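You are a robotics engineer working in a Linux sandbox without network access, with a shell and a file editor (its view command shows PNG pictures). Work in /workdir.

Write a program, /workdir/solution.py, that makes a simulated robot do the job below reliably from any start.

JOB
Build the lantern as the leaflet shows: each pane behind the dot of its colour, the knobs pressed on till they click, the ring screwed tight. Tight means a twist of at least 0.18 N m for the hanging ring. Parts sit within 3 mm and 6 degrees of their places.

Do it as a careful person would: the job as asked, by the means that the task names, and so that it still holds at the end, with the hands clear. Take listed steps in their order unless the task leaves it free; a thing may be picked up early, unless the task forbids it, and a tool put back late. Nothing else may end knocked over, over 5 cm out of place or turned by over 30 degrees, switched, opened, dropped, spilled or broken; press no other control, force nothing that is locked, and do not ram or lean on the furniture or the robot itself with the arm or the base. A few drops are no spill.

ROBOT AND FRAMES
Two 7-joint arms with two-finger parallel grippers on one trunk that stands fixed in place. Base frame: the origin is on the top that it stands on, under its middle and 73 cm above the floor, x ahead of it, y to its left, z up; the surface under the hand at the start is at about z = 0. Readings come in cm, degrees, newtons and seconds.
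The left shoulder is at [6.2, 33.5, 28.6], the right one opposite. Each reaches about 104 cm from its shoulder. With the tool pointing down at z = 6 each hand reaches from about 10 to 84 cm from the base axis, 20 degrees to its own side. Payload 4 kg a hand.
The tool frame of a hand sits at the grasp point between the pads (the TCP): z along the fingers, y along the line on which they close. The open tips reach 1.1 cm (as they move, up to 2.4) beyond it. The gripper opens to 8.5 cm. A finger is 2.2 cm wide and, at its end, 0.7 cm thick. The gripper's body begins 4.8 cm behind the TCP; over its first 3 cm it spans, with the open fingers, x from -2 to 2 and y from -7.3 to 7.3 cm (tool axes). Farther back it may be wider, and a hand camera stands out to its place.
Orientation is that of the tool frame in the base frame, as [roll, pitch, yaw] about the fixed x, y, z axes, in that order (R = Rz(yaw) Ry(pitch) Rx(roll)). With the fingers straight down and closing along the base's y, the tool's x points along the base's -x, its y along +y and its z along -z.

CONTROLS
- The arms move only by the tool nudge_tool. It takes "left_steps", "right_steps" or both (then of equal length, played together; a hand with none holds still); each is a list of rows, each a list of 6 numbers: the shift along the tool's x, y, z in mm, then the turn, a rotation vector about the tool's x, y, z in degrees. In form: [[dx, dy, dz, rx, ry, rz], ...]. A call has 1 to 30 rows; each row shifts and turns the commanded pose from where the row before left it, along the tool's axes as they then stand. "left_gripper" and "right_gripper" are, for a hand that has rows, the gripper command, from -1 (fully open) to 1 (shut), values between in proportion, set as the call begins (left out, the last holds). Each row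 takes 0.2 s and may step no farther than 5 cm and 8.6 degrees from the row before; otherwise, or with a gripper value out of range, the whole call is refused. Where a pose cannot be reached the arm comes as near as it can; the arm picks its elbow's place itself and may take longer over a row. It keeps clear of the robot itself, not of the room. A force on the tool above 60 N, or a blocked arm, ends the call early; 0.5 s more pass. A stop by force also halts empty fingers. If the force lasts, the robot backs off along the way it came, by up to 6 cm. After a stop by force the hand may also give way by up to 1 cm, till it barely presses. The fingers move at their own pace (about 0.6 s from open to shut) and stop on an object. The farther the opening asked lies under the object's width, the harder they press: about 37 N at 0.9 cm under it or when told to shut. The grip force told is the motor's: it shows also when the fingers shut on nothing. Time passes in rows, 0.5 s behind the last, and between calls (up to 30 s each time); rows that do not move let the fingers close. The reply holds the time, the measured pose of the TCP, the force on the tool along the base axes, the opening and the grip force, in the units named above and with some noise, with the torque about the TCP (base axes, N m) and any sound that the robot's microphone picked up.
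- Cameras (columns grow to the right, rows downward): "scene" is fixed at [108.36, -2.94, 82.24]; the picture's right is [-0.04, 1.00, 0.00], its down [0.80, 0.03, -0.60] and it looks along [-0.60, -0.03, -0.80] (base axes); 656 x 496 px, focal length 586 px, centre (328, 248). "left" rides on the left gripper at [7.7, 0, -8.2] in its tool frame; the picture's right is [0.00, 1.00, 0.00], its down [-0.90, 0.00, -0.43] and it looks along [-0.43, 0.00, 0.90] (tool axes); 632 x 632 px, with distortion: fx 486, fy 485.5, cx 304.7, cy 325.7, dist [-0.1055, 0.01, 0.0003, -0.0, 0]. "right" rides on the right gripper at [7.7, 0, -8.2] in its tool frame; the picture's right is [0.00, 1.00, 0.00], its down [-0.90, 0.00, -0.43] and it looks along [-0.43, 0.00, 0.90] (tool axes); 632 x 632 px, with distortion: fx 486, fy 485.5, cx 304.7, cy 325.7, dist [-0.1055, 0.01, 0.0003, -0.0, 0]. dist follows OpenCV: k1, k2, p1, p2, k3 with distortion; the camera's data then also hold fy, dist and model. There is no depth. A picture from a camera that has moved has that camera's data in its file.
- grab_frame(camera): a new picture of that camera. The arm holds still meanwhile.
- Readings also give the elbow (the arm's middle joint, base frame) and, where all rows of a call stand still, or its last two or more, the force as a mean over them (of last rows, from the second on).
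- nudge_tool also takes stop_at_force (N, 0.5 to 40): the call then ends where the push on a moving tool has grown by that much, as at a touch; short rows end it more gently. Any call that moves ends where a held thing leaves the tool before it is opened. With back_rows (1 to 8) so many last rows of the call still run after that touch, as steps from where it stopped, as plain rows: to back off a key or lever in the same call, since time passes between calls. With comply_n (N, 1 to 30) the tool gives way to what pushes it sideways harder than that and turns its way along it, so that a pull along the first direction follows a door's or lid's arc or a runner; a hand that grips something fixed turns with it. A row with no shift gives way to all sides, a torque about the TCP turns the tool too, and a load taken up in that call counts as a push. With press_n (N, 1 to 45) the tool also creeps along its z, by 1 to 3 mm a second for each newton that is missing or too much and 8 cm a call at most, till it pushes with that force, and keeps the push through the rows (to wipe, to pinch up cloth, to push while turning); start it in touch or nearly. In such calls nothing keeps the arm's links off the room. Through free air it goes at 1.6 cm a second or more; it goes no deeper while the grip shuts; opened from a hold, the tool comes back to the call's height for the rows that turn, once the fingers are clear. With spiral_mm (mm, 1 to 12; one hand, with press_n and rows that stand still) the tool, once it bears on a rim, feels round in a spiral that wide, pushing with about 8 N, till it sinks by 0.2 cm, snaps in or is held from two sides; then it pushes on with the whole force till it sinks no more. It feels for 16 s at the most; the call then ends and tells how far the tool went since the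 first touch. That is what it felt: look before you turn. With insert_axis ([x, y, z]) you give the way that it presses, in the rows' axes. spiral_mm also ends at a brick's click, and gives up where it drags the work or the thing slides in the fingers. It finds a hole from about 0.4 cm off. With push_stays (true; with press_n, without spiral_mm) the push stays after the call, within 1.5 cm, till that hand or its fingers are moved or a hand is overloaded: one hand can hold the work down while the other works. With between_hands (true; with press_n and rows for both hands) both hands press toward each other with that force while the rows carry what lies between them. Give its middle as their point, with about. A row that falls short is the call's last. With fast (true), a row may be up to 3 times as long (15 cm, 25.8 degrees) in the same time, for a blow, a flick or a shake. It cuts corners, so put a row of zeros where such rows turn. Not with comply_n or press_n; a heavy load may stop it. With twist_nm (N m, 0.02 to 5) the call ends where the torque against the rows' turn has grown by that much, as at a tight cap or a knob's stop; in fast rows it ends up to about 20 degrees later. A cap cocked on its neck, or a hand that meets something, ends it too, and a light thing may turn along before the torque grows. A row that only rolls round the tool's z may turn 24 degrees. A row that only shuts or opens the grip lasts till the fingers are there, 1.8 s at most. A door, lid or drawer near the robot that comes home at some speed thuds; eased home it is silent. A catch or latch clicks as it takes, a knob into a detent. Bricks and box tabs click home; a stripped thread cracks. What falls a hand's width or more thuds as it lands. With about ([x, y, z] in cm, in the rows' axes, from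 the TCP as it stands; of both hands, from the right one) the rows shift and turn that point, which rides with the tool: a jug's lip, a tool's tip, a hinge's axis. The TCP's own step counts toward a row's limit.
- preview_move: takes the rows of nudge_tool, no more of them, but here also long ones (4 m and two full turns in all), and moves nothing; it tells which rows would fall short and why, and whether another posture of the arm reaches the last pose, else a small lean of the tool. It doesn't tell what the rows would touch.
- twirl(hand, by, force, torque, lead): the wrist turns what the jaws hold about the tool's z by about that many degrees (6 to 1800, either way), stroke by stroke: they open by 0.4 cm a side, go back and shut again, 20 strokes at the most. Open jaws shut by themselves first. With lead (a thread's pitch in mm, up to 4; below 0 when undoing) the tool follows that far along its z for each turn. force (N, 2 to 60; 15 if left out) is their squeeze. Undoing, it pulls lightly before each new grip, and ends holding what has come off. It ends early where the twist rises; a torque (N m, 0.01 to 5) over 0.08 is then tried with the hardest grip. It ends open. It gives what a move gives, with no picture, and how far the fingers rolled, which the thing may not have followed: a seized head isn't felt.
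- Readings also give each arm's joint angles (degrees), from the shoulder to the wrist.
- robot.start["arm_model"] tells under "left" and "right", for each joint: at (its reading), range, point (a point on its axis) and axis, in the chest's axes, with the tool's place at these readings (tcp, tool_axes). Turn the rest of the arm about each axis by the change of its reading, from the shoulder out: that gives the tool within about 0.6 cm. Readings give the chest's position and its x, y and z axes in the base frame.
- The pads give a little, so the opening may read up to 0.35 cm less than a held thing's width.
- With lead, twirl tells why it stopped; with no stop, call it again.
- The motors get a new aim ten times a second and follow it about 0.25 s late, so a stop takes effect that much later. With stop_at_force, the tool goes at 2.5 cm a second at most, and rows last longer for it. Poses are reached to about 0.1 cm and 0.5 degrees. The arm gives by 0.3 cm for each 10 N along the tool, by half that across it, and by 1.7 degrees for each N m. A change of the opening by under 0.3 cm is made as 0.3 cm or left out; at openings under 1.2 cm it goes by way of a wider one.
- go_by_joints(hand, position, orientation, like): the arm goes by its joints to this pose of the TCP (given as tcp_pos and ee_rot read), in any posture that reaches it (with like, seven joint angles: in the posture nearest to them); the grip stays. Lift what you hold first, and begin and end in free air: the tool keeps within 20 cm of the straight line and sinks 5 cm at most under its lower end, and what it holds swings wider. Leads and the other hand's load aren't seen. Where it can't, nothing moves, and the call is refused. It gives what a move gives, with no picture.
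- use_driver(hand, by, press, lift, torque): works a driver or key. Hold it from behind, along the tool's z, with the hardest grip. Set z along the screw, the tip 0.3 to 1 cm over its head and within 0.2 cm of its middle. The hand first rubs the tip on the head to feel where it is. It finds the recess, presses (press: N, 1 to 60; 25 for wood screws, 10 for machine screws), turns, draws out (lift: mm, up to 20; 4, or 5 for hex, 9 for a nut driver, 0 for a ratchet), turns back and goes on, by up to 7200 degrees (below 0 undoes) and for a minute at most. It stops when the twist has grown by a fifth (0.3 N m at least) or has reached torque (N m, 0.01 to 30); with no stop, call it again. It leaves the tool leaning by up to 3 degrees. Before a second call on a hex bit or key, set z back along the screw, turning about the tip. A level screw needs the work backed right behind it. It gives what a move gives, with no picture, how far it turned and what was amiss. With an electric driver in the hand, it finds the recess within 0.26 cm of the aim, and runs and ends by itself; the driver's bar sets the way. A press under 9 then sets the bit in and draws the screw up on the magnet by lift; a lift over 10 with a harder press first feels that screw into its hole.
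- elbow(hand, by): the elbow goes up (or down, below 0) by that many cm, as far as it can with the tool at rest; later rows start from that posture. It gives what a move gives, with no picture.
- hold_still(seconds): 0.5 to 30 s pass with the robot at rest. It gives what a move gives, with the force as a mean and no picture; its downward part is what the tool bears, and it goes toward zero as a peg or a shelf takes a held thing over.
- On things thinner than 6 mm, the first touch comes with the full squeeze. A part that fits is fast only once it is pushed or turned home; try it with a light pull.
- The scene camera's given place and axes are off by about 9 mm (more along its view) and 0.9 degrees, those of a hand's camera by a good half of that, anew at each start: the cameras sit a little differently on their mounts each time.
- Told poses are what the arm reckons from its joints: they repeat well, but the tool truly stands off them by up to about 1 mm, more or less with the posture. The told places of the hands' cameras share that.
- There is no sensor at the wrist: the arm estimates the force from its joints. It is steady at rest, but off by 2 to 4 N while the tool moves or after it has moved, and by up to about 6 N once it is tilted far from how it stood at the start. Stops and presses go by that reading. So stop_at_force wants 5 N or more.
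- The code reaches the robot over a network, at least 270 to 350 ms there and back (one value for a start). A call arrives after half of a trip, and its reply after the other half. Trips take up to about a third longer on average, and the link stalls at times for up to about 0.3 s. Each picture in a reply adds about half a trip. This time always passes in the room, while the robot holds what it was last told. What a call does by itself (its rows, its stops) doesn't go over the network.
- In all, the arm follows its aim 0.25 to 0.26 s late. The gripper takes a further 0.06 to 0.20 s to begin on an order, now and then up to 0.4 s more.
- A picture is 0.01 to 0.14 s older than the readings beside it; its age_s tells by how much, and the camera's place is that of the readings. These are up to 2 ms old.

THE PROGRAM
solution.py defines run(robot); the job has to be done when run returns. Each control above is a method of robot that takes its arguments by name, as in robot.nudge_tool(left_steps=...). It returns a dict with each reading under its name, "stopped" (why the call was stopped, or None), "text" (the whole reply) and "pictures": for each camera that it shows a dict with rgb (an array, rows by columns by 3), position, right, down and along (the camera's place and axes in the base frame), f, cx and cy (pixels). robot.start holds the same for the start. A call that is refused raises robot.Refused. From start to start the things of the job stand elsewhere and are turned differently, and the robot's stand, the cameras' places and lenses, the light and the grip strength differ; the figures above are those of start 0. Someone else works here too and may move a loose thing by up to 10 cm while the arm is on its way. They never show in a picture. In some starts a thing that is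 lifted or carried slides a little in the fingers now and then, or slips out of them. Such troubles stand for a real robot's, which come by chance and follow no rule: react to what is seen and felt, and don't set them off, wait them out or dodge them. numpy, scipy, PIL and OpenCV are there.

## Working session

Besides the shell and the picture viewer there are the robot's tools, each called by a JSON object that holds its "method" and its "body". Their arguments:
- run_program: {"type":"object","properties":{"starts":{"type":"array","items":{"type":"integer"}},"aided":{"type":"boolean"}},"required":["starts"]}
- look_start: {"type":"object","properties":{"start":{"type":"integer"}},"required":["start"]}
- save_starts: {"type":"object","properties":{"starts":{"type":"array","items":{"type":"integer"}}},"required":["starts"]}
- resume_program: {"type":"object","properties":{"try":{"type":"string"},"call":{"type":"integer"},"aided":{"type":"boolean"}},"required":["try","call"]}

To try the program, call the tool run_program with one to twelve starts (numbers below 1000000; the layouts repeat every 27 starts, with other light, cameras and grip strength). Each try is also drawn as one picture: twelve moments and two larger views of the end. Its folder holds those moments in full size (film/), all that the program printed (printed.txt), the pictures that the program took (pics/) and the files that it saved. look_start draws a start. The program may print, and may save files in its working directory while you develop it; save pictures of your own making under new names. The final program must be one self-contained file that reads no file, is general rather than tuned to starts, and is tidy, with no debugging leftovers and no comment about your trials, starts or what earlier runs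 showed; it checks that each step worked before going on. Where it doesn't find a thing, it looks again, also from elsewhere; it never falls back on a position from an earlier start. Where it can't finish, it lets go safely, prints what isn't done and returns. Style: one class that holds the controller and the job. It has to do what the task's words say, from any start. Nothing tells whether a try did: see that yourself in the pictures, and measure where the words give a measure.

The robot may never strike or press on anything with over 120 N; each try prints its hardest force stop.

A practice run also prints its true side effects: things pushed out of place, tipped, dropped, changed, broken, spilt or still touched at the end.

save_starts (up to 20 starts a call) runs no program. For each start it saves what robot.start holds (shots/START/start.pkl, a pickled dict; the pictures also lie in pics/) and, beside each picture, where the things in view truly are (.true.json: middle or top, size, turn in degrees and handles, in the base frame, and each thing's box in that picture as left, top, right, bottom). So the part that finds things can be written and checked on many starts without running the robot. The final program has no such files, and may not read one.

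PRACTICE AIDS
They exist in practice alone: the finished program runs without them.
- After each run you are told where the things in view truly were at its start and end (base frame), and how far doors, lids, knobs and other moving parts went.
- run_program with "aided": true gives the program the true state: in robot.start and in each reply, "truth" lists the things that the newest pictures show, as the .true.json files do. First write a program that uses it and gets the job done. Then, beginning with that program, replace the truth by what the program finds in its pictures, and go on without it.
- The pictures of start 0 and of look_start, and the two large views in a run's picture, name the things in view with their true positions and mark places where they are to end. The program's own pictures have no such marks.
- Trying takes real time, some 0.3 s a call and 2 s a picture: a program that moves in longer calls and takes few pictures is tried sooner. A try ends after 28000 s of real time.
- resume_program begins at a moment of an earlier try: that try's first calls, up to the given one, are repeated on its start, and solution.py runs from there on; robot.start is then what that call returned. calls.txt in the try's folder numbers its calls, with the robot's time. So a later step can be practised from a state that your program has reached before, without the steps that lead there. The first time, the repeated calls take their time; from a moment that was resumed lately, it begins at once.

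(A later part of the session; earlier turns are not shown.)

{"method": "run_program", "body": {"starts": [50000,50001,50002,50003,50004,50005,50006,50007,50008,50009,50010,50011]}}

```text
start 50000: the program ran to its end; ended at 1574 s after 618 calls; force stops 0; side effects: none; picture: runs/033_start50000/film.png
truly, at the start (base frame, cm): lantern frame middle [49.9, -11.4, 7.6], turned -67.0 degrees; lantern candlestick middle [49.5, 11.2, 4.6], turned 90.0 degrees; drip pan middle [57.5, 13.1, 1.4], turned -108.0 degrees; lantern candle middle [44.9, 14.4, 3.3], turned 38.0 degrees; red lantern pane middle [47.7, -34.5, 6.8], turned 90.0 degrees; yellow lantern pane middle [41.9, -41.5, 6.8], turned 90.0 degrees; green lantern pane middle [53.5, -31.5, 6.8], turned 90.0 degrees; blue lantern pane middle [47.7, -44.5, 6.8], turned 90.0 degrees; red lantern pane middle [36.1, -34.5, 6.8], turned 90.0 degrees; yellow lantern pane middle [53.5, -41.5, 6.8], turned 90.0 degrees; green lantern pane middle [41.9, -31.5, 6.8], turned 90.0 degrees; blue lantern pane middle [36.1, -44.5, 6.8], turned 90.0 degrees; lantern roof middle [43.6, 34.7, 5.0], turned 62.0 degrees; lantern crown middle [57.8, 20.5, 1.7], turned 90.0 degrees; smoke hood middle [62.5, 29.5, 1.3], turned 51.0 degrees; acorn knob middle [59.5, -29.0, 1.9], turned 90.0 degrees
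truly, at the end (base frame, cm): lantern frame middle [49.9, -11.5, 7.6], turned -67.0 degrees; blue lantern pane middle [49.9, -17.7, 7.8], turned 180.0 degrees; red lantern pane middle [54.3, -15.8, 7.8], turned -134.0 degrees; yellow lantern pane middle [56.1, -11.3, 7.8], turned 90.0 degrees; lantern roof middle [49.9, -11.5, 18.1], turned 112.0 degrees; lantern crown middle [49.9, -11.5, 18.8], turned 75.0 degrees; smoke hood middle [49.8, -11.5, 20.8], turned -87.0 degrees; acorn knob middle [57.4, -14.5, 15.3], turned -179.0 degrees; acorn knob middle [42.4, -8.4, 15.3], turned 154.0 degrees; acorn knob middle [46.9, -19.0, 15.3], turned -133.0 degrees; acorn knob middle [52.9, -3.9, 15.3], turned -28.0 degrees; hanging ring middle [49.9, -11.5, 23.6], turned -108.0 degrees; orange t-shirt middle [17.4, -55.8, 3.7], its own corners (two of the hem, then the upper outer ends) [[24.1, -55.6, 0.8], [18.5, -56.0, 0.8], [14.1, -46.3, 0.7], [22.9, -63.5, 0.7]], the middle of its top edge [7.1, -54.7, 0.8], 21% lying open; small wash basket middle [17.0, -54.8, 3.3], turned 90.0 degrees
All parts are fitted.

start 50001: the program ran to its end; ended at 2083 s after 757 calls; force stops 0; side effects: none; picture: runs/033_start50001/film.png
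truly, at the start (base frame, cm): lantern frame middle [48.0, -1.6, 7.6], turned 19.0 degrees; lantern candlestick middle [37.1, 14.4, 4.6], turned -78.0 degrees; drip pan middle [40.9, 22.3, 1.4], turned 62.0 degrees; lantern candle middle [29.6, 10.0, 3.3], turned 135.0 degrees; red lantern pane middle [65.3, -18.4, 6.8], turned 135.0 degrees; yellow lantern pane middle [66.1, -27.5, 6.8], turned 135.0 degrees; green lantern pane middle [67.3, -12.2, 6.8], turned 135.0 degrees; blue lantern pane middle [72.3, -25.5, 6.8], turned 135.0 degrees; red lantern pane middle [57.1, -26.6, 6.8], turned 135.0 degrees; yellow lantern pane middle [74.3, -19.3, 6.8], turned 135.0 degrees; green lantern pane middle [59.1, -20.4, 6.8], turned 135.0 degrees; blue lantern pane middle [64.1, -33.7, 6.8], turned 135.0 degrees; lantern roof middle [14.0, 14.6, 5.0], turned -132.0 degrees; lantern crown middle [23.8, 40.0, 0.9], turned -22.0 degrees; smoke hood middle [30.4, 23.3, 1.4], turned -121.0 degrees; acorn knob middle [67.4, -6.5, 1.5], turned -84.0 degrees
truly, at the end (base frame, cm): lantern frame middle [48.1, -1.6, 7.6], turned 19.0 degrees; red lantern pane middle [52.7, 2.5, 7.8], turned -49.0 degrees; yellow lantern pane middle [48.5, 4.6, 7.8], turned -4.0 degrees; green lantern pane middle [52.2, -6.2, 7.8], turned 41.0 degrees; blue lantern pane middle [54.2, -2.0, 7.8], turned -94.0 degrees; lantern roof middle [48.1, -1.6, 18.1], turned 108.0 degrees; lantern crown middle [48.1, -1.6, 18.8], turned -171.0 degrees; smoke hood middle [48.1, -1.6, 20.8], turned 69.0 degrees; acorn knob middle [44.5, -8.8, 15.3], turned -45.0 degrees; acorn knob middle [55.3, -5.1, 15.3], turned -95.0 degrees; acorn knob middle [40.8, 2.0, 15.3], turned 100.0 degrees; acorn knob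 middle [51.6, 5.7, 15.3], turned -161.0 degrees; hanging ring middle [48.1, -1.6, 23.6], turned 145.0 degrees
All parts are fitted.

start 50002: the program ran to its end; ended at 1840 s after 700 calls; force stops 0; side effects: none; picture: runs/033_start50002/film.png
truly, at the start (base frame, cm): lantern frame middle [44.8, -8.4, 7.6], turned 85.0 degrees; lantern candlestick middle [44.6, 16.6, 4.6], turned -100.0 degrees; drip pan middle [57.8, 11.8, 1.4], turned 90.0 degrees; lantern candle middle [51.2, 13.4, 3.3], turned -177.0 degrees; red lantern pane middle [47.6, -34.5, 6.8], turned 91.0 degrees; yellow lantern pane middle [41.9, -41.6, 6.8], turned 91.0 degrees; green lantern pane middle [53.3, -31.4, 6.8], turned 91.0 degrees; blue lantern pane middle [47.8, -44.5, 6.8], turned 91.0 degrees; red lantern pane middle [36.0, -34.8, 6.8], turned 91.0 degrees; yellow lantern pane middle [53.5, -41.4, 6.8], turned 91.0 degrees; green lantern pane middle [41.7, -31.7, 6.8], turned 91.0 degrees; blue lantern pane middle [36.2, -44.8, 6.8], turned 91.0 degrees; lantern roof middle [40.3, 32.0, 5.0], turned -160.0 degrees; lantern crown middle [61.0, 22.6, 1.7], turned -57.0 degrees; smoke hood middle [56.7, 34.8, 1.2], turned 77.0 degrees; acorn knob middle [59.3, -28.7, 1.9], turned 91.0 degrees
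truly, at the end (base frame, cm): lantern frame middle [44.9, -8.4, 7.6], turned 85.0 degrees; red lantern pane middle [46.9, -14.3, 7.8], turned 18.0 degrees; green lantern pane middle [50.8, -6.5, 7.8], turned 108.0 degrees; blue lantern pane middle [47.8, -2.9, 7.8], turned -27.0 degrees; yellow lantern pane middle [50.4, -11.2, 7.8], turned 63.0 degrees; green lantern pane middle [39.0, -10.4, 7.8], turned -72.0 degrees; blue lantern pane middle [42.1, -14.0, 7.8], turned 153.0 degrees; lantern roof middle [44.9, -8.4, 18.1], turned -5.0 degrees; lantern crown middle [44.9, -8.5, 18.8], turned 155.0 degrees; smoke hood middle [45.0, -8.4, 20.8], turned 63.0 degrees; acorn knob middle [51.1, -3.2, 15.3], turned -69.0 degrees; acorn knob middle [50.2, -14.6, 15.3], turned 170.0 degrees; acorn knob middle [38.7, -13.7, 15.3], turned -50.0 degrees; hanging ring middle [44.9, -8.4, 23.6], turned 159.0 degrees; orange t-shirt middle [17.4, -55.8, 3.7], its own corners (two of the hem, then the upper outer ends) [[24.1, -55.6, 0.8], [18.5, -56.0, 0.8], [14.1, -46.3, 0.7], [22.8, -63.5, 0.7]], the middle of its top edge [7.0, -54.7, 0.8], 21% lying open; small wash basket middle [17.0, -54.8, 3.3], turned 90.0 degrees
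candle: it is not where it was seen before
All parts are fitted.

start 50003: the program ran to its end; ended at 2064 s after 756 calls; force stops 0; side effects: none; picture: runs/033_start50003/film.png
truly, at the start (base frame, cm): lantern frame middle [46.5, -2.0, 7.6], turned 19.0 degrees; lantern candlestick middle [40.9, 8.9, 2.5], turned 35.0 degrees; drip pan middle [41.2, 20.7, 1.4], turned -113.0 degrees; lantern candle middle [29.6, 14.1, 3.3], turned -166.0 degrees; red lantern pane middle [65.2, -19.0, 6.8], turned 135.0 degrees; yellow lantern pane middle [66.0, -28.0, 6.8], turned 135.0 degrees; green lantern pane middle [67.2, -12.7, 6.8], turned 135.0 degrees; blue lantern pane middle [72.3, -26.0, 6.8], turned 135.0 degrees; red lantern pane middle [57.0, -27.2, 6.8], turned 135.0 degrees; yellow lantern pane middle [74.2, -19.8, 6.8], turned 135.0 degrees; green lantern pane middle [59.0, -20.9, 6.8], turned 135.0 degrees; blue lantern pane middle [64.1, -34.2, 6.8], turned 135.0 degrees; lantern roof middle [14.4, 16.8, 5.0], turned -155.0 degrees; lantern crown middle [37.2, 27.3, 1.7], turned 133.0 degrees; smoke hood middle [21.9, 32.0, 1.4], turned -64.0 degrees; acorn knob middle [69.6, -6.7, 1.9], turned 135.0 degrees
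truly, at the end (base frame, cm): lantern frame middle [46.6, -2.0, 7.6], turned 19.0 degrees; red lantern pane middle [51.2, 2.0, 7.8], turned 131.0 degrees; green lantern pane middle [50.7, -6.7, 7.8], turned 41.0 degrees; blue lantern pane middle [52.8, -2.4, 7.8], turned -94.0 degrees; lantern roof middle [46.6, -2.0, 18.1], turned -72.0 degrees; lantern crown middle [46.6, -2.0, 18.8], turned -150.0 degrees; smoke hood middle [46.6, -2.0, 20.8], turned 110.0 degrees; acorn knob middle [50.1, 5.2, 15.3], turned 176.0 degrees; acorn knob middle [39.3, 1.6, 15.3], turned 176.0 degrees; acorn knob middle [43.0, -9.3, 15.3], turned 155.0 degrees; acorn knob middle [53.8, -5.6, 15.3], turned -99.0 degrees; hanging ring middle [46.6, -2.0, 23.6], turned -122.0 degrees
candlestick: it is out of reach
All parts are fitted.

start 50004: the program ran to its end; ended at 1773 s after 677 calls; force stops 0; side effects: none; picture: runs/033_start50004/film.png
truly, at the start (base frame, cm): lantern frame middle [43.0, -3.7, 7.6], turned -46.0 degrees; lantern candlestick middle [37.4, 12.7, 4.6], turned -47.0 degrees; drip pan middle [40.7, 22.2, 1.4], turned 143.0 degrees; lantern candle middle [25.4, 18.0, 3.3], turned 104.0 degrees; red lantern pane middle [65.2, -19.0, 6.8], turned 135.0 degrees; yellow lantern pane middle [66.0, -28.0, 6.8], turned 135.0 degrees; green lantern pane middle [67.2, -12.7, 6.8], turned 135.0 degrees; blue lantern pane middle [72.3, -26.0, 6.8], turned 135.0 degrees; red lantern pane middle [57.0, -27.2, 6.8], turned 135.0 degrees; yellow lantern pane middle [74.2, -19.8, 6.8], turned 135.0 degrees; green lantern pane middle [59.0, -20.9, 6.8], turned 135.0 degrees; blue lantern pane middle [64.1, -34.2, 6.8], turned 135.0 degrees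; lantern roof middle [14.6, 12.1, 5.0], turned 45.0 degrees; lantern crown middle [31.5, 25.5, 1.7], turned -137.0 degrees; smoke hood middle [24.5, 31.1, 1.4], turned -92.0 degrees; acorn knob middle [69.6, -6.7, 1.9], turned 135.0 degrees
truly, at the end (base frame, cm): lantern frame middle [43.1, -3.7, 7.6], turned -46.0 degrees; red lantern pane middle [37.5, -1.2, 7.8], turned 67.0 degrees; yellow lantern pane middle [37.3, -6.0, 7.8], turned -68.0 degrees; green lantern pane middle [40.7, -9.4, 7.8], turned 157.0 degrees; blue lantern pane middle [45.4, -9.4, 7.8], turned 22.0 degrees; red lantern pane middle [48.8, -6.1, 7.8], turned 67.0 degrees; yellow lantern pane middle [48.9, -1.4, 7.8], turned -68.0 degrees; green lantern pane middle [45.6, 2.0, 7.8], turned 157.0 degrees; lantern roof middle [43.1, -3.7, 18.1], turned 133.0 degrees; lantern crown middle [43.2, -3.7, 18.8], turned 57.0 degrees; smoke hood middle [43.2, -3.7, 20.8], turned 109.0 degrees; acorn knob middle [51.2, -3.8, 15.3], turned -2.0 degrees; acorn knob middle [43.2, 4.4, 15.3], turned 37.0 degrees; acorn knob middle [43.0, -11.8, 15.3], turned 167.0 degrees; acorn knob middle [35.0, -3.6, 15.3], turned 65.0 degrees; hanging ring middle [43.1, -3.7, 23.6], turned 156.0 degrees
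knob: it is out of reach
All parts are fitted.

start 50005: the program ran to its end; ended at 1964 s after 723 calls; force stops 0; side effects: none; picture: runs/033_start50005/film.png
truly, at the start (base frame, cm): lantern frame middle [48.4, 0.8, 7.6], turned -178.0 degrees; lantern candlestick middle [32.5, 12.0, 4.6], turned -89.0 degrees; drip pan middle [39.6, 20.9, 1.4], turned 135.0 degrees; lantern candle middle [28.8, 15.5, 3.3], turned -133.0 degrees; red lantern pane middle [64.3, -18.2, 6.8], turned 139.0 degrees; yellow lantern pane middle [65.8, -27.1, 6.8], turned 139.0 degrees; green lantern pane middle [65.8, -11.8, 6.8], turned 139.0 degrees; blue lantern pane middle [71.9, -24.7, 6.8], turned 139.0 degrees; red lantern pane middle [56.7, -27.0, 6.8], turned 139.0 degrees; yellow lantern pane middle [73.4, -18.4, 6.8], turned 139.0 degrees; green lantern pane middle [58.2, -20.6, 6.8], turned 139.0 degrees; blue lantern pane middle [64.3, -33.5, 6.8], turned 139.0 degrees; lantern roof middle [15.3, 19.8, 5.0], turned 69.0 degrees; lantern crown middle [18.3, 38.5, 0.9], turned 92.0 degrees; smoke hood middle [32.6, 32.3, 1.4], turned 30.0 degrees; acorn knob middle [67.8, -5.6, 1.9], turned 139.0 degrees
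truly, at the end (base frame, cm): lantern frame middle [48.5, 0.8, 7.6], turned -178.0 degrees; red lantern pane middle [54.1, 3.2, 7.8], turned 115.0 degrees; yellow lantern pane middle [46.3, -5.0, 7.8], turned 160.0 degrees; yellow lantern pane middle [50.7, 6.5, 7.8], turned 159.0 degrees; blue lantern pane middle [54.2, -1.5, 7.8], turned -110.0 degrees; lantern roof middle [48.5, 0.8, 18.1], turned -179.0 degrees; lantern crown middle [48.4, 0.7, 18.8], turned 107.0 degrees; smoke hood middle [48.5, 0.7, 20.8], turned 102.0 degrees; acorn knob middle [42.9, -5.2, 15.3], turned -102.0 degrees; acorn knob middle [42.5, 6.3, 15.3], turned 164.0 degrees; acorn knob middle [54.4, -4.8, 15.3], turned -90.0 degrees; acorn knob middle [54.0, 6.7, 15.3], turned 64.0 degrees; hanging ring middle [48.5, 0.8, 23.6], turned -120.0 degrees
knob: it is out of reach
All parts are fitted.

start 50006: the program ran to its end; ended at 2414 s after 927 calls; force stops 0; side effects: none; picture: runs/033_start50006/film.png
truly, at the start (base frame, cm): lantern frame middle [47.8, -9.9, 7.6], turned -135.0 degrees; lantern candlestick middle [33.0, 2.6, 1.9], turned 4.0 degrees; drip pan middle [57.8, 11.8, 1.4], turned 90.0 degrees; lantern candle middle [44.8, 13.8, 3.3], turned 163.0 degrees; red lantern pane middle [47.7, -34.5, 6.8], turned 90.0 degrees; yellow lantern pane middle [41.9, -41.5, 6.8], turned 90.0 degrees; green lantern pane middle [53.5, -31.5, 6.8], turned 90.0 degrees; blue lantern pane middle [47.7, -44.5, 6.8], turned 90.0 degrees; red lantern pane middle [36.1, -34.5, 6.8], turned 90.0 degrees; yellow lantern pane middle [53.5, -41.5, 6.8], turned 90.0 degrees; green lantern pane middle [41.9, -31.5, 6.8], turned 90.0 degrees; blue lantern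 pane middle [36.1, -44.5, 6.8], turned 90.0 degrees; lantern roof middle [38.8, 33.7, 4.9], turned -52.0 degrees; lantern crown middle [37.6, 17.3, 1.7], turned 123.0 degrees; smoke hood middle [55.6, 31.7, 1.4], turned 174.0 degrees; acorn knob middle [61.3, -29.9, 1.5], turned -144.0 degrees
truly, at the end (base frame, cm): lantern frame middle [47.8, -9.9, 7.6], turned -134.0 degrees; red lantern pane middle [45.5, -15.6, 7.8], turned 158.0 degrees; yellow lantern pane middle [45.5, -4.2, 7.8], turned -157.0 degrees; green lantern pane middle [53.5, -12.2, 7.8], turned -112.0 degrees; blue lantern pane middle [53.5, -7.6, 7.8], turned -67.0 degrees; red lantern pane middle [50.1, -4.2, 7.8], turned -22.0 degrees; yellow lantern pane middle [50.3, -15.6, 7.8], turned -157.0 degrees; blue lantern pane middle [42.1, -12.3, 7.8], turned 113.0 degrees; lantern roof middle [47.8, -9.9, 18.1], turned 136.0 degrees; lantern crown middle [47.7, -9.9, 18.8], turned -55.0 degrees; smoke hood middle [47.8, -10.0, 20.8], turned 171.0 degrees; acorn knob middle [47.7, -1.8, 15.3], turned -91.0 degrees; acorn knob middle [55.9, -9.8, 15.3], turned -7.0 degrees; acorn knob middle [47.9, -18.0, 15.3], turned 91.0 degrees; acorn knob middle [39.7, -10.0, 15.3], turned 39.0 degrees; hanging ring middle [37.0, 11.2, 3.0], turned 90.0 degrees
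smoke hood: a swing was cut short: stopped (left hand): the held thing left the tool; the commanded pose is now the measured one
smoke hood: it does not sit right
smoke hood: it does not sit right
smoke hood: it does not sit right
smoke hood: the fingers missed it
smoke hood: it does not sit right
smoke hood: it can neither be grasped nor pushed
smoke hood: it is nowhere to be seen
smoke hood: it is nowhere to be seen
smoke hood: it is nowhere to be seen
smoke hood: it is nowhere to be seen
smoke hood: it is nowhere to be seen
Not fitted: smoke hood, ring.

start 50007: the program ran to its end; ended at 1886 s after 696 calls; force stops 0; side effects: none; picture: runs/033_start50007/film.png
truly, at the start (base frame, cm): lantern frame middle [45.1, -10.4, 7.6], turned -14.0 degrees; lantern candlestick middle [48.7, 7.4, 4.6], turned 76.0 degrees; drip pan middle [57.9, 13.2, 1.4], turned -104.0 degrees; lantern candle middle [43.1, 9.8, 3.3], turned 95.0 degrees; red lantern pane middle [47.6, -34.4, 6.8], turned 88.0 degrees; yellow lantern pane middle [41.6, -41.2, 6.8], turned 88.0 degrees; green lantern pane middle [53.5, -31.6, 6.8], turned 88.0 degrees; blue lantern pane middle [47.3, -44.4, 6.8], turned 88.0 degrees; red lantern pane middle [36.0, -33.9, 6.8], turned 88.0 degrees; yellow lantern pane middle [53.2, -41.6, 6.8], turned 88.0 degrees; green lantern pane middle [41.9, -31.2, 6.8], turned 88.0 degrees; blue lantern pane middle [35.7, -43.9, 6.8], turned 88.0 degrees; lantern roof middle [40.8, 31.3, 5.0], turned 35.0 degrees; lantern crown middle [61.5, 21.4, 1.6], turned -10.0 degrees; smoke hood middle [60.5, 32.5, 1.3], turned -148.0 degrees; acorn knob middle [58.7, -28.4, 1.5], turned -115.0 degrees
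truly, at the end (base frame, cm): lantern frame middle [45.2, -10.4, 7.6], turned -14.0 degrees; red lantern pane middle [51.3, -9.5, 7.8], turned -82.0 degrees; yellow lantern pane middle [41.5, -15.4, 7.8], turned -36.0 degrees; green lantern pane middle [46.1, -16.5, 7.8], turned 8.0 degrees; red lantern pane middle [39.0, -11.3, 7.8], turned -82.0 degrees; blue lantern pane middle [50.2, -14.1, 7.8], turned -127.0 degrees; lantern roof middle [45.2, -10.4, 18.1], turned 75.0 degrees; lantern crown middle [45.3, -10.4, 18.8], turned 160.0 degrees; smoke hood middle [45.3, -10.4, 20.8], turned -7.0 degrees; acorn knob middle [41.0, -3.5, 15.3], turned 139.0 degrees; acorn knob middle [38.2, -14.6, 15.3], turned -159.0 degrees; acorn knob middle [49.3, -17.4, 15.3], turned -69.0 degrees; acorn knob middle [52.1, -6.3, 15.3], turned -67.0 degrees; hanging ring middle [45.2, -10.4, 23.6], turned 78.0 degrees; orange t-shirt middle [17.4, -55.8, 3.7], its own corners (two of the hem, then the upper outer ends) [[24.1, -55.6, 0.8], [18.5, -56.0, 0.8], [14.1, -46.3, 0.7], [22.8, -63.5, 0.7]], the middle of its top edge [7.0, -54.7, 0.8], 21% lying open; small wash basket middle [17.0, -54.8, 3.3], turned 90.0 degrees
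ring: something is in the way: stopped in row 4 (left hand): the held thing left the tool; the commanded pose is now the measured one
All parts are fitted.

start 50008: the program ran to its end; ended at 1750 s after 662 calls; force stops 0; side effects: none; picture: runs/033_start50008/film.png
truly, at the start (base frame, cm): lantern frame middle [52.4, -10.0, 7.6], turned 28.0 degrees; lantern candlestick middle [50.5, 9.4, 4.6], turned 153.0 degrees; drip pan middle [60.1, 9.6, 1.4], turned 93.0 degrees; lantern candle middle [45.4, 8.2, 3.3], turned 93.0 degrees; red lantern pane middle [47.7, -34.5, 6.8], turned 90.0 degrees; yellow lantern pane middle [41.9, -41.5, 6.8], turned 90.0 degrees; green lantern pane middle [53.5, -31.5, 6.8], turned 90.0 degrees; blue lantern pane middle [47.7, -44.5, 6.8], turned 90.0 degrees; red lantern pane middle [36.1, -34.5, 6.8], turned 90.0 degrees; yellow lantern pane middle [53.5, -41.5, 6.8], turned 90.0 degrees; green lantern pane middle [41.9, -31.5, 6.8], turned 90.0 degrees; blue lantern pane middle [36.1, -44.5, 6.8], turned 90.0 degrees; lantern roof middle [42.7, 31.7, 4.9], turned -81.0 degrees; lantern crown middle [57.8, 39.3, 0.9], turned -15.0 degrees; smoke hood middle [60.9, 19.7, 1.4], turned 68.0 degrees; acorn knob middle [59.5, -29.0, 1.9], turned 90.0 degrees
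truly, at the end (base frame, cm): lantern frame middle [52.7, -10.2, 7.6], turned 25.0 degrees; red lantern pane middle [48.5, -14.8, 7.8], turned 138.0 degrees; yellow lantern pane middle [53.0, -16.4, 7.8], turned 3.0 degrees; green lantern pane middle [57.4, -14.4, 7.8], turned 48.0 degrees; blue lantern pane middle [58.9, -9.9, 7.8], turned 93.0 degrees; lantern roof middle [52.7, -10.2, 18.1], turned 115.0 degrees; lantern crown middle [52.7, -10.3, 18.8], turned -53.0 degrees; smoke hood middle [52.7, -10.1, 20.8], turned 82.0 degrees; acorn knob middle [45.1, -7.5, 15.3], turned 16.0 degrees; acorn knob middle [60.3, -12.9, 15.3], turned -162.0 degrees; acorn knob middle [50.0, -17.8, 15.3], turned 93.0 degrees; acorn knob middle [55.4, -2.6, 15.3], turned -26.0 degrees; hanging ring middle [52.7, -10.2, 23.6], turned -35.0 degrees; orange t-shirt middle [17.4, -55.8, 3.7], its own corners (two of the hem, then the upper outer ends) [[24.1, -55.6, 0.8], [18.5, -56.0, 0.8], [14.1, -46.3, 0.7], [22.8, -63.5, 0.7]], the middle of its top edge [7.0, -54.7, 0.8], 21% lying open; small wash basket middle [17.0, -54.8, 3.3], turned 90.0 degrees
drip pan: it is not where it was seen before
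All parts are fitted.

start 50009: the program ran to its end; ended at 1673 s after 649 calls; force stops 0; side effects: none; picture: runs/033_start50009/film.png
truly, at the start (base frame, cm): lantern frame middle [44.9, -10.7, 7.6], turned 63.0 degrees; lantern candlestick middle [45.4, 10.9, 4.6], turned -2.0 degrees; drip pan middle [56.8, 10.5, 1.4], turned 88.0 degrees; lantern candle middle [40.1, 12.5, 3.3], turned -42.0 degrees; red lantern pane middle [47.7, -34.5, 6.8], turned 90.0 degrees; yellow lantern pane middle [41.9, -41.5, 6.8], turned 90.0 degrees; green lantern pane middle [53.5, -31.5, 6.8], turned 90.0 degrees; blue lantern pane middle [47.7, -44.5, 6.8], turned 90.0 degrees; red lantern pane middle [36.1, -34.5, 6.8], turned 90.0 degrees; yellow lantern pane middle [53.5, -41.5, 6.8], turned 90.0 degrees; green lantern pane middle [41.9, -31.5, 6.8], turned 90.0 degrees; blue lantern pane middle [36.1, -44.5, 6.8], turned 90.0 degrees; lantern roof middle [38.4, 29.3, 5.0], turned -85.0 degrees; lantern crown middle [57.9, 39.3, 0.9], turned -41.0 degrees; smoke hood middle [54.7, 24.7, 1.4], turned 44.0 degrees; acorn knob middle [61.4, -27.3, 1.6], turned 108.0 degrees
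truly, at the end (base frame, cm): lantern frame middle [45.0, -10.8, 7.6], turned 63.0 degrees; green lantern pane middle [51.1, -11.2, 7.8], turned 85.0 degrees; red lantern pane middle [44.6, -17.0, 7.8], turned -5.0 degrees; yellow lantern pane middle [49.0, -15.5, 7.8], turned 40.0 degrees; blue lantern pane middle [40.3, -14.8, 7.8], turned 131.0 degrees; lantern roof middle [45.0, -10.8, 18.1], turned -118.0 degrees; lantern crown middle [45.0, -10.8, 18.8], turned 3.0 degrees; smoke hood middle [45.0, -10.8, 20.8], turned 106.0 degrees; acorn knob middle [42.4, -3.1, 15.3], turned 156.0 degrees; acorn knob middle [47.5, -18.5, 15.3], turned 130.0 degrees; acorn knob middle [37.3, -13.3, 15.3], turned 174.0 degrees; acorn knob middle [52.7, -8.2, 15.3], turned -78.0 degrees; hanging ring middle [45.0, -10.8, 23.6], turned -117.0 degrees; orange t-shirt middle [17.4, -55.8, 3.7], its own corners (two of the hem, then the upper outer ends) [[24.1, -55.6, 0.8], [18.5, -56.0, 0.8], [14.1, -46.3, 0.7], [22.9, -63.5, 0.7]], the middle of its top edge [7.1, -54.7, 0.8], 21% lying open; small wash basket middle [17.0, -54.8, 3.3], turned 90.0 degrees
All parts are fitted.

start 50010: the program ran to its end; ended at 2041 s after 749 calls; force stops 0; side effects: none; picture: runs/033_start50010/film.png
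truly, at the start (base frame, cm): lantern frame middle [46.5, -6.9, 7.6], turned 122.0 degrees; lantern candlestick middle [33.6, 15.8, 4.6], turned 10.0 degrees; drip pan middle [37.9, 21.1, 1.4], turned 135.0 degrees; lantern candle middle [33.4, 6.8, 1.0], turned -135.0 degrees; red lantern pane middle [64.9, -19.3, 6.8], turned 135.0 degrees; yellow lantern pane middle [65.8, -28.4, 6.8], turned 135.0 degrees; green lantern pane middle [66.9, -13.1, 6.8], turned 135.0 degrees; blue lantern pane middle [72.0, -26.4, 6.8], turned 135.0 degrees; red lantern pane middle [56.7, -27.5, 6.8], turned 135.0 degrees; yellow lantern pane middle [74.0, -20.1, 6.8], turned 135.0 degrees; green lantern pane middle [58.7, -21.3, 6.8], turned 135.0 degrees; blue lantern pane middle [63.8, -34.6, 6.8], turned 135.0 degrees; lantern roof middle [16.7, 20.1, 5.0], turned 25.0 degrees; lantern crown middle [31.8, 27.3, 1.7], turned 135.0 degrees; smoke hood middle [29.1, 34.6, 1.4], turned 133.0 degrees; acorn knob middle [69.4, -7.1, 1.9], turned 135.0 degrees
truly, at the end (base frame, cm): lantern frame middle [46.5, -6.9, 7.6], turned 122.0 degrees; red lantern pane middle [51.6, -10.5, 7.8], turned -126.0 degrees; green lantern pane middle [50.1, -1.9, 7.8], turned 144.0 degrees; red lantern pane middle [41.6, -3.3, 7.8], turned -126.0 degrees; yellow lantern pane middle [52.6, -5.8, 7.8], turned -81.0 degrees; blue lantern pane middle [45.5, -0.8, 7.8], turned 9.0 degrees; lantern roof middle [46.5, -6.9, 18.1], turned 121.0 degrees; lantern crown middle [46.6, -6.9, 18.8], turned -120.0 degrees; smoke hood middle [46.5, -6.9, 20.8], turned -38.0 degrees; acorn knob middle [38.6, -5.1, 15.3], turned -14.0 degrees; acorn knob middle [44.7, -14.8, 15.3], turned -102.0 degrees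; acorn knob middle [54.4, -8.7, 15.3], turned -148.0 degrees; acorn knob middle [48.4, 1.0, 15.3], turned 88.0 degrees; hanging ring middle [46.5, -6.9, 23.6], turned 145.0 degrees
ring: the fingers missed it
ring: it is out of reach
All parts are fitted.

start 50011: the program ran to its end; ended at 2077 s after 737 calls; force stops 0; side effects: none; picture: runs/033_start50011/film.png
truly, at the start (base frame, cm): lantern frame middle [51.1, -0.9, 7.6], turned -35.0 degrees; lantern candlestick middle [33.0, 11.9, 4.6], turned -22.0 degrees; drip pan middle [41.5, 16.5, 1.4], turned 124.0 degrees; lantern candle middle [29.6, 7.7, 3.3], turned 124.0 degrees; red lantern pane middle [65.5, -18.4, 6.8], turned 136.0 degrees; yellow lantern pane middle [66.4, -27.4, 6.8], turned 136.0 degrees; green lantern pane middle [67.4, -12.2, 6.8], turned 136.0 degrees; blue lantern pane middle [72.6, -25.4, 6.8], turned 136.0 degrees; red lantern pane middle [57.3, -26.7, 6.8], turned 136.0 degrees; yellow lantern pane middle [74.5, -19.2, 6.8], turned 136.0 degrees; green lantern pane middle [59.3, -20.4, 6.8], turned 136.0 degrees; blue lantern pane middle [64.5, -33.7, 6.8], turned 136.0 degrees; lantern roof middle [15.1, 15.2, 5.0], turned 129.0 degrees; lantern crown middle [36.1, 21.5, 1.7], turned 41.0 degrees; smoke hood middle [23.8, 29.3, 1.4], turned 18.0 degrees; acorn knob middle [69.8, -6.1, 1.9], turned 136.0 degrees
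truly, at the end (base frame, cm): lantern frame middle [51.3, -1.0, 7.6], turned -37.0 degrees; red lantern pane middle [57.4, -2.4, 7.8], turned -104.0 degrees; yellow lantern pane middle [56.7, 2.3, 7.8], turned -59.0 degrees; green lantern pane middle [49.8, -6.9, 7.8], turned -14.0 degrees; blue lantern pane middle [54.6, -6.3, 7.8], turned 31.0 degrees; lantern roof middle [51.3, -1.0, 18.1], turned 52.0 degrees; lantern crown middle [51.3, -1.0, 18.8], turned -129.0 degrees; smoke hood middle [51.4, -0.9, 20.8], turned -95.0 degrees; acorn knob middle [52.5, -9.0, 15.3], turned -37.0 degrees; acorn knob middle [43.3, -2.1, 15.3], turned 160.0 degrees; acorn knob middle [59.4, 0.2, 15.3], turned 174.0 degrees; acorn knob middle [50.2, 7.1, 15.3], turned 61.0 degrees; hanging ring middle [51.3, -1.0, 23.6], turned -110.0 degrees; lantern leaflet middle [27.2, -24.3, 13.3], turned 136.0 degrees
knob: it is not where it was seen before
knob: it is out of reach
All parts are fitted.
```

```bash
cd /workdir; ls runs | tail -15; ls runs/033_start50006; cat runs/033_start50006/printed.txt | head -60; ls runs/033_start50006/pics | wc -l
```

```text
032_start1073
032_start1079
032_start130
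033_start50000
033_start50001
033_start50002
033_start50003
033_start50004
033_start50005
033_start50006
033_start50007
033_start50008
033_start50009
033_start50010
033_start50011
calls.txt
film
film.png
pics
printed.txt
solution.py
smoke hood: a swing was cut short: stopped (left hand): the held thing left the tool; the commanded pose is now the measured one
smoke hood: it does not sit right
smoke hood: it does not sit right
smoke hood: it does not sit right
smoke hood: the fingers missed it
smoke hood: it does not sit right
smoke hood: it can neither be grasped nor pushed
smoke hood: it is nowhere to be seen
smoke hood: it is nowhere to be seen
smoke hood: it is nowhere to be seen
smoke hood: it is nowhere to be seen
smoke hood: it is nowhere to be seen
Not fitted: smoke hood, ring.
488
```

View /workdir/runs/033_start50006/film.png

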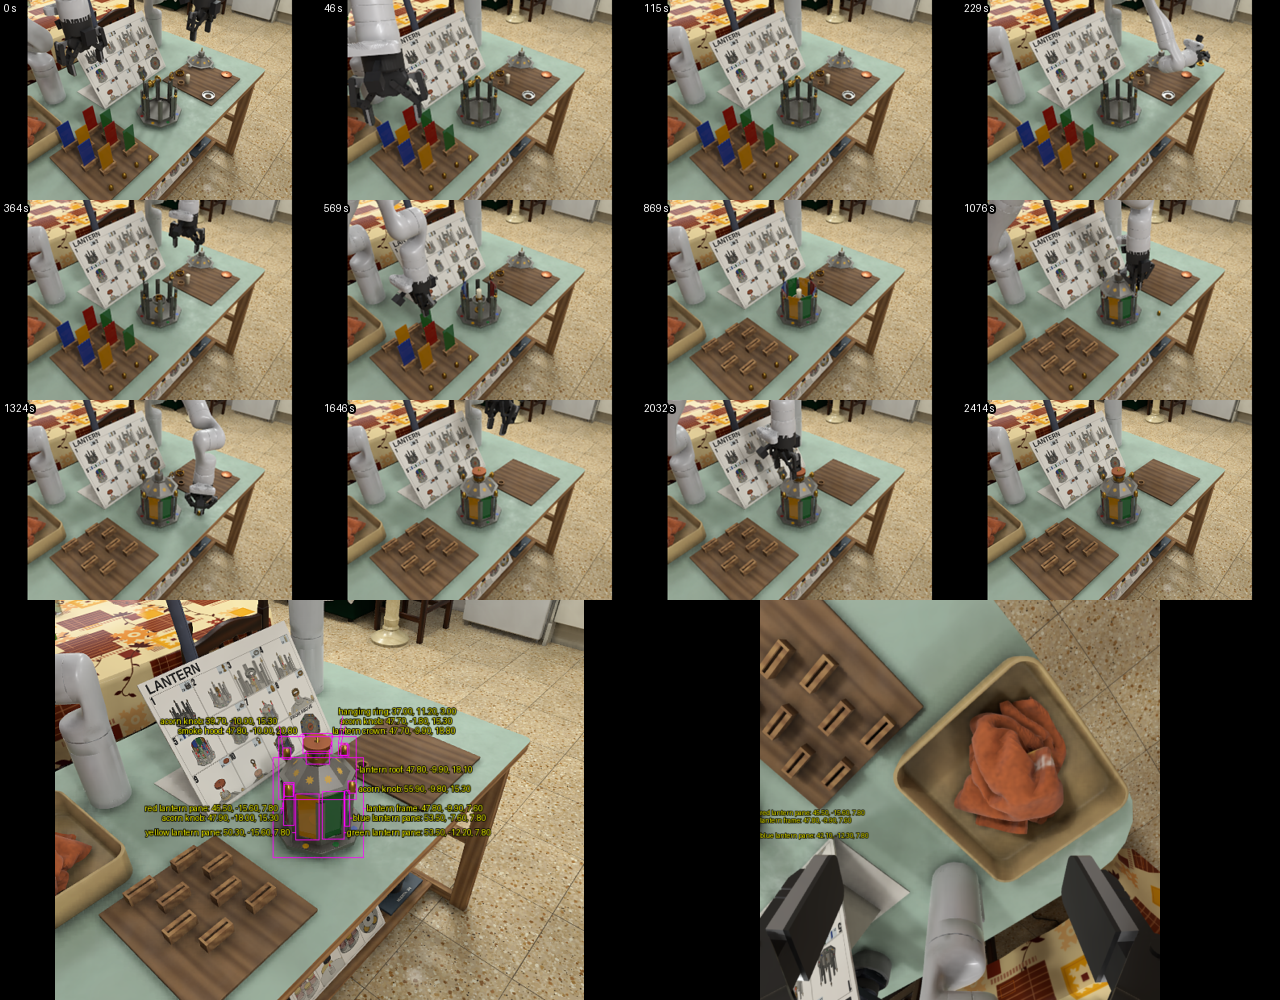

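```bash
cd /workdir; R=runs/033_start50006; grep -n "left the tool" $R/calls.txt | cut -c1-220; wc -l $R/calls.txt; ls $R/pics | grep png | tail -120 | tr '\n' ' '
```

```text
926 runs/033_start50006/calls.txt
620_left.png 631_left.png 635_left.png 640_left.png 646_left.png 651_left.png 659_left.png 662_left.png 669_left.png 672_left.png 676_right.png 679_right.png 686_right.png 689_right.png 696_right.png 698_right.png 703_left.png 706_left.png 713_left.png 716_left.png 723_left.png 725_left.png 728_left.png 732_left.png 740_left.png 743_left.png 750_left.png 753_left.png 760_left.png 762_left.png 768_right.png 772_right.png 776_right.png 779_right.png 781_right.png 783_right.png 785_right.png 787_right.png 789_right.png 791_right.png 793_right.png 795_right.png 798_left.png 800_left.png 802_left.png 804_left.png 806_left.png 808_left.png 814_right.png 818_right.png 822_right.png 825_right.png 827_right.png 829_right.png 831_right.png 833_right.png 835_right.png 837_right.png 839_right.png 841_right.png 844_left.png 846_left.png 848_left.png 850_left.png 852_left.png 854_left.png 859_right.png 863_right.png 868_right.png 871_right.png 873_right.png 875_right.png 877_right.png 879_right.png 881_right.png 883_right.png 885_right.png 887_right.png 890_left.png 892_left.png 894_left.png 896_left.png 898_left.png 900_left.png 905_right.png 909_right.png 913_right.png 916_right.png 918_right.png 921_right.png 923_right.png 925_right.png 927_right.png 929_right.png 931_right.png 933_right.png 936_left.png 938_left.png 940_left.png 942_left.png 944_left.png 946_left.png 951_right.png 955_right.png 959_right.png 962_right.png 964_right.png 966_right.png 968_right.png 970_right.png 972_right.png 974_right.png 976_right.png 979_right.png 982_left.png 984_left.png 986_left.png 988_left.png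 990_left.png 992_left.png 
```

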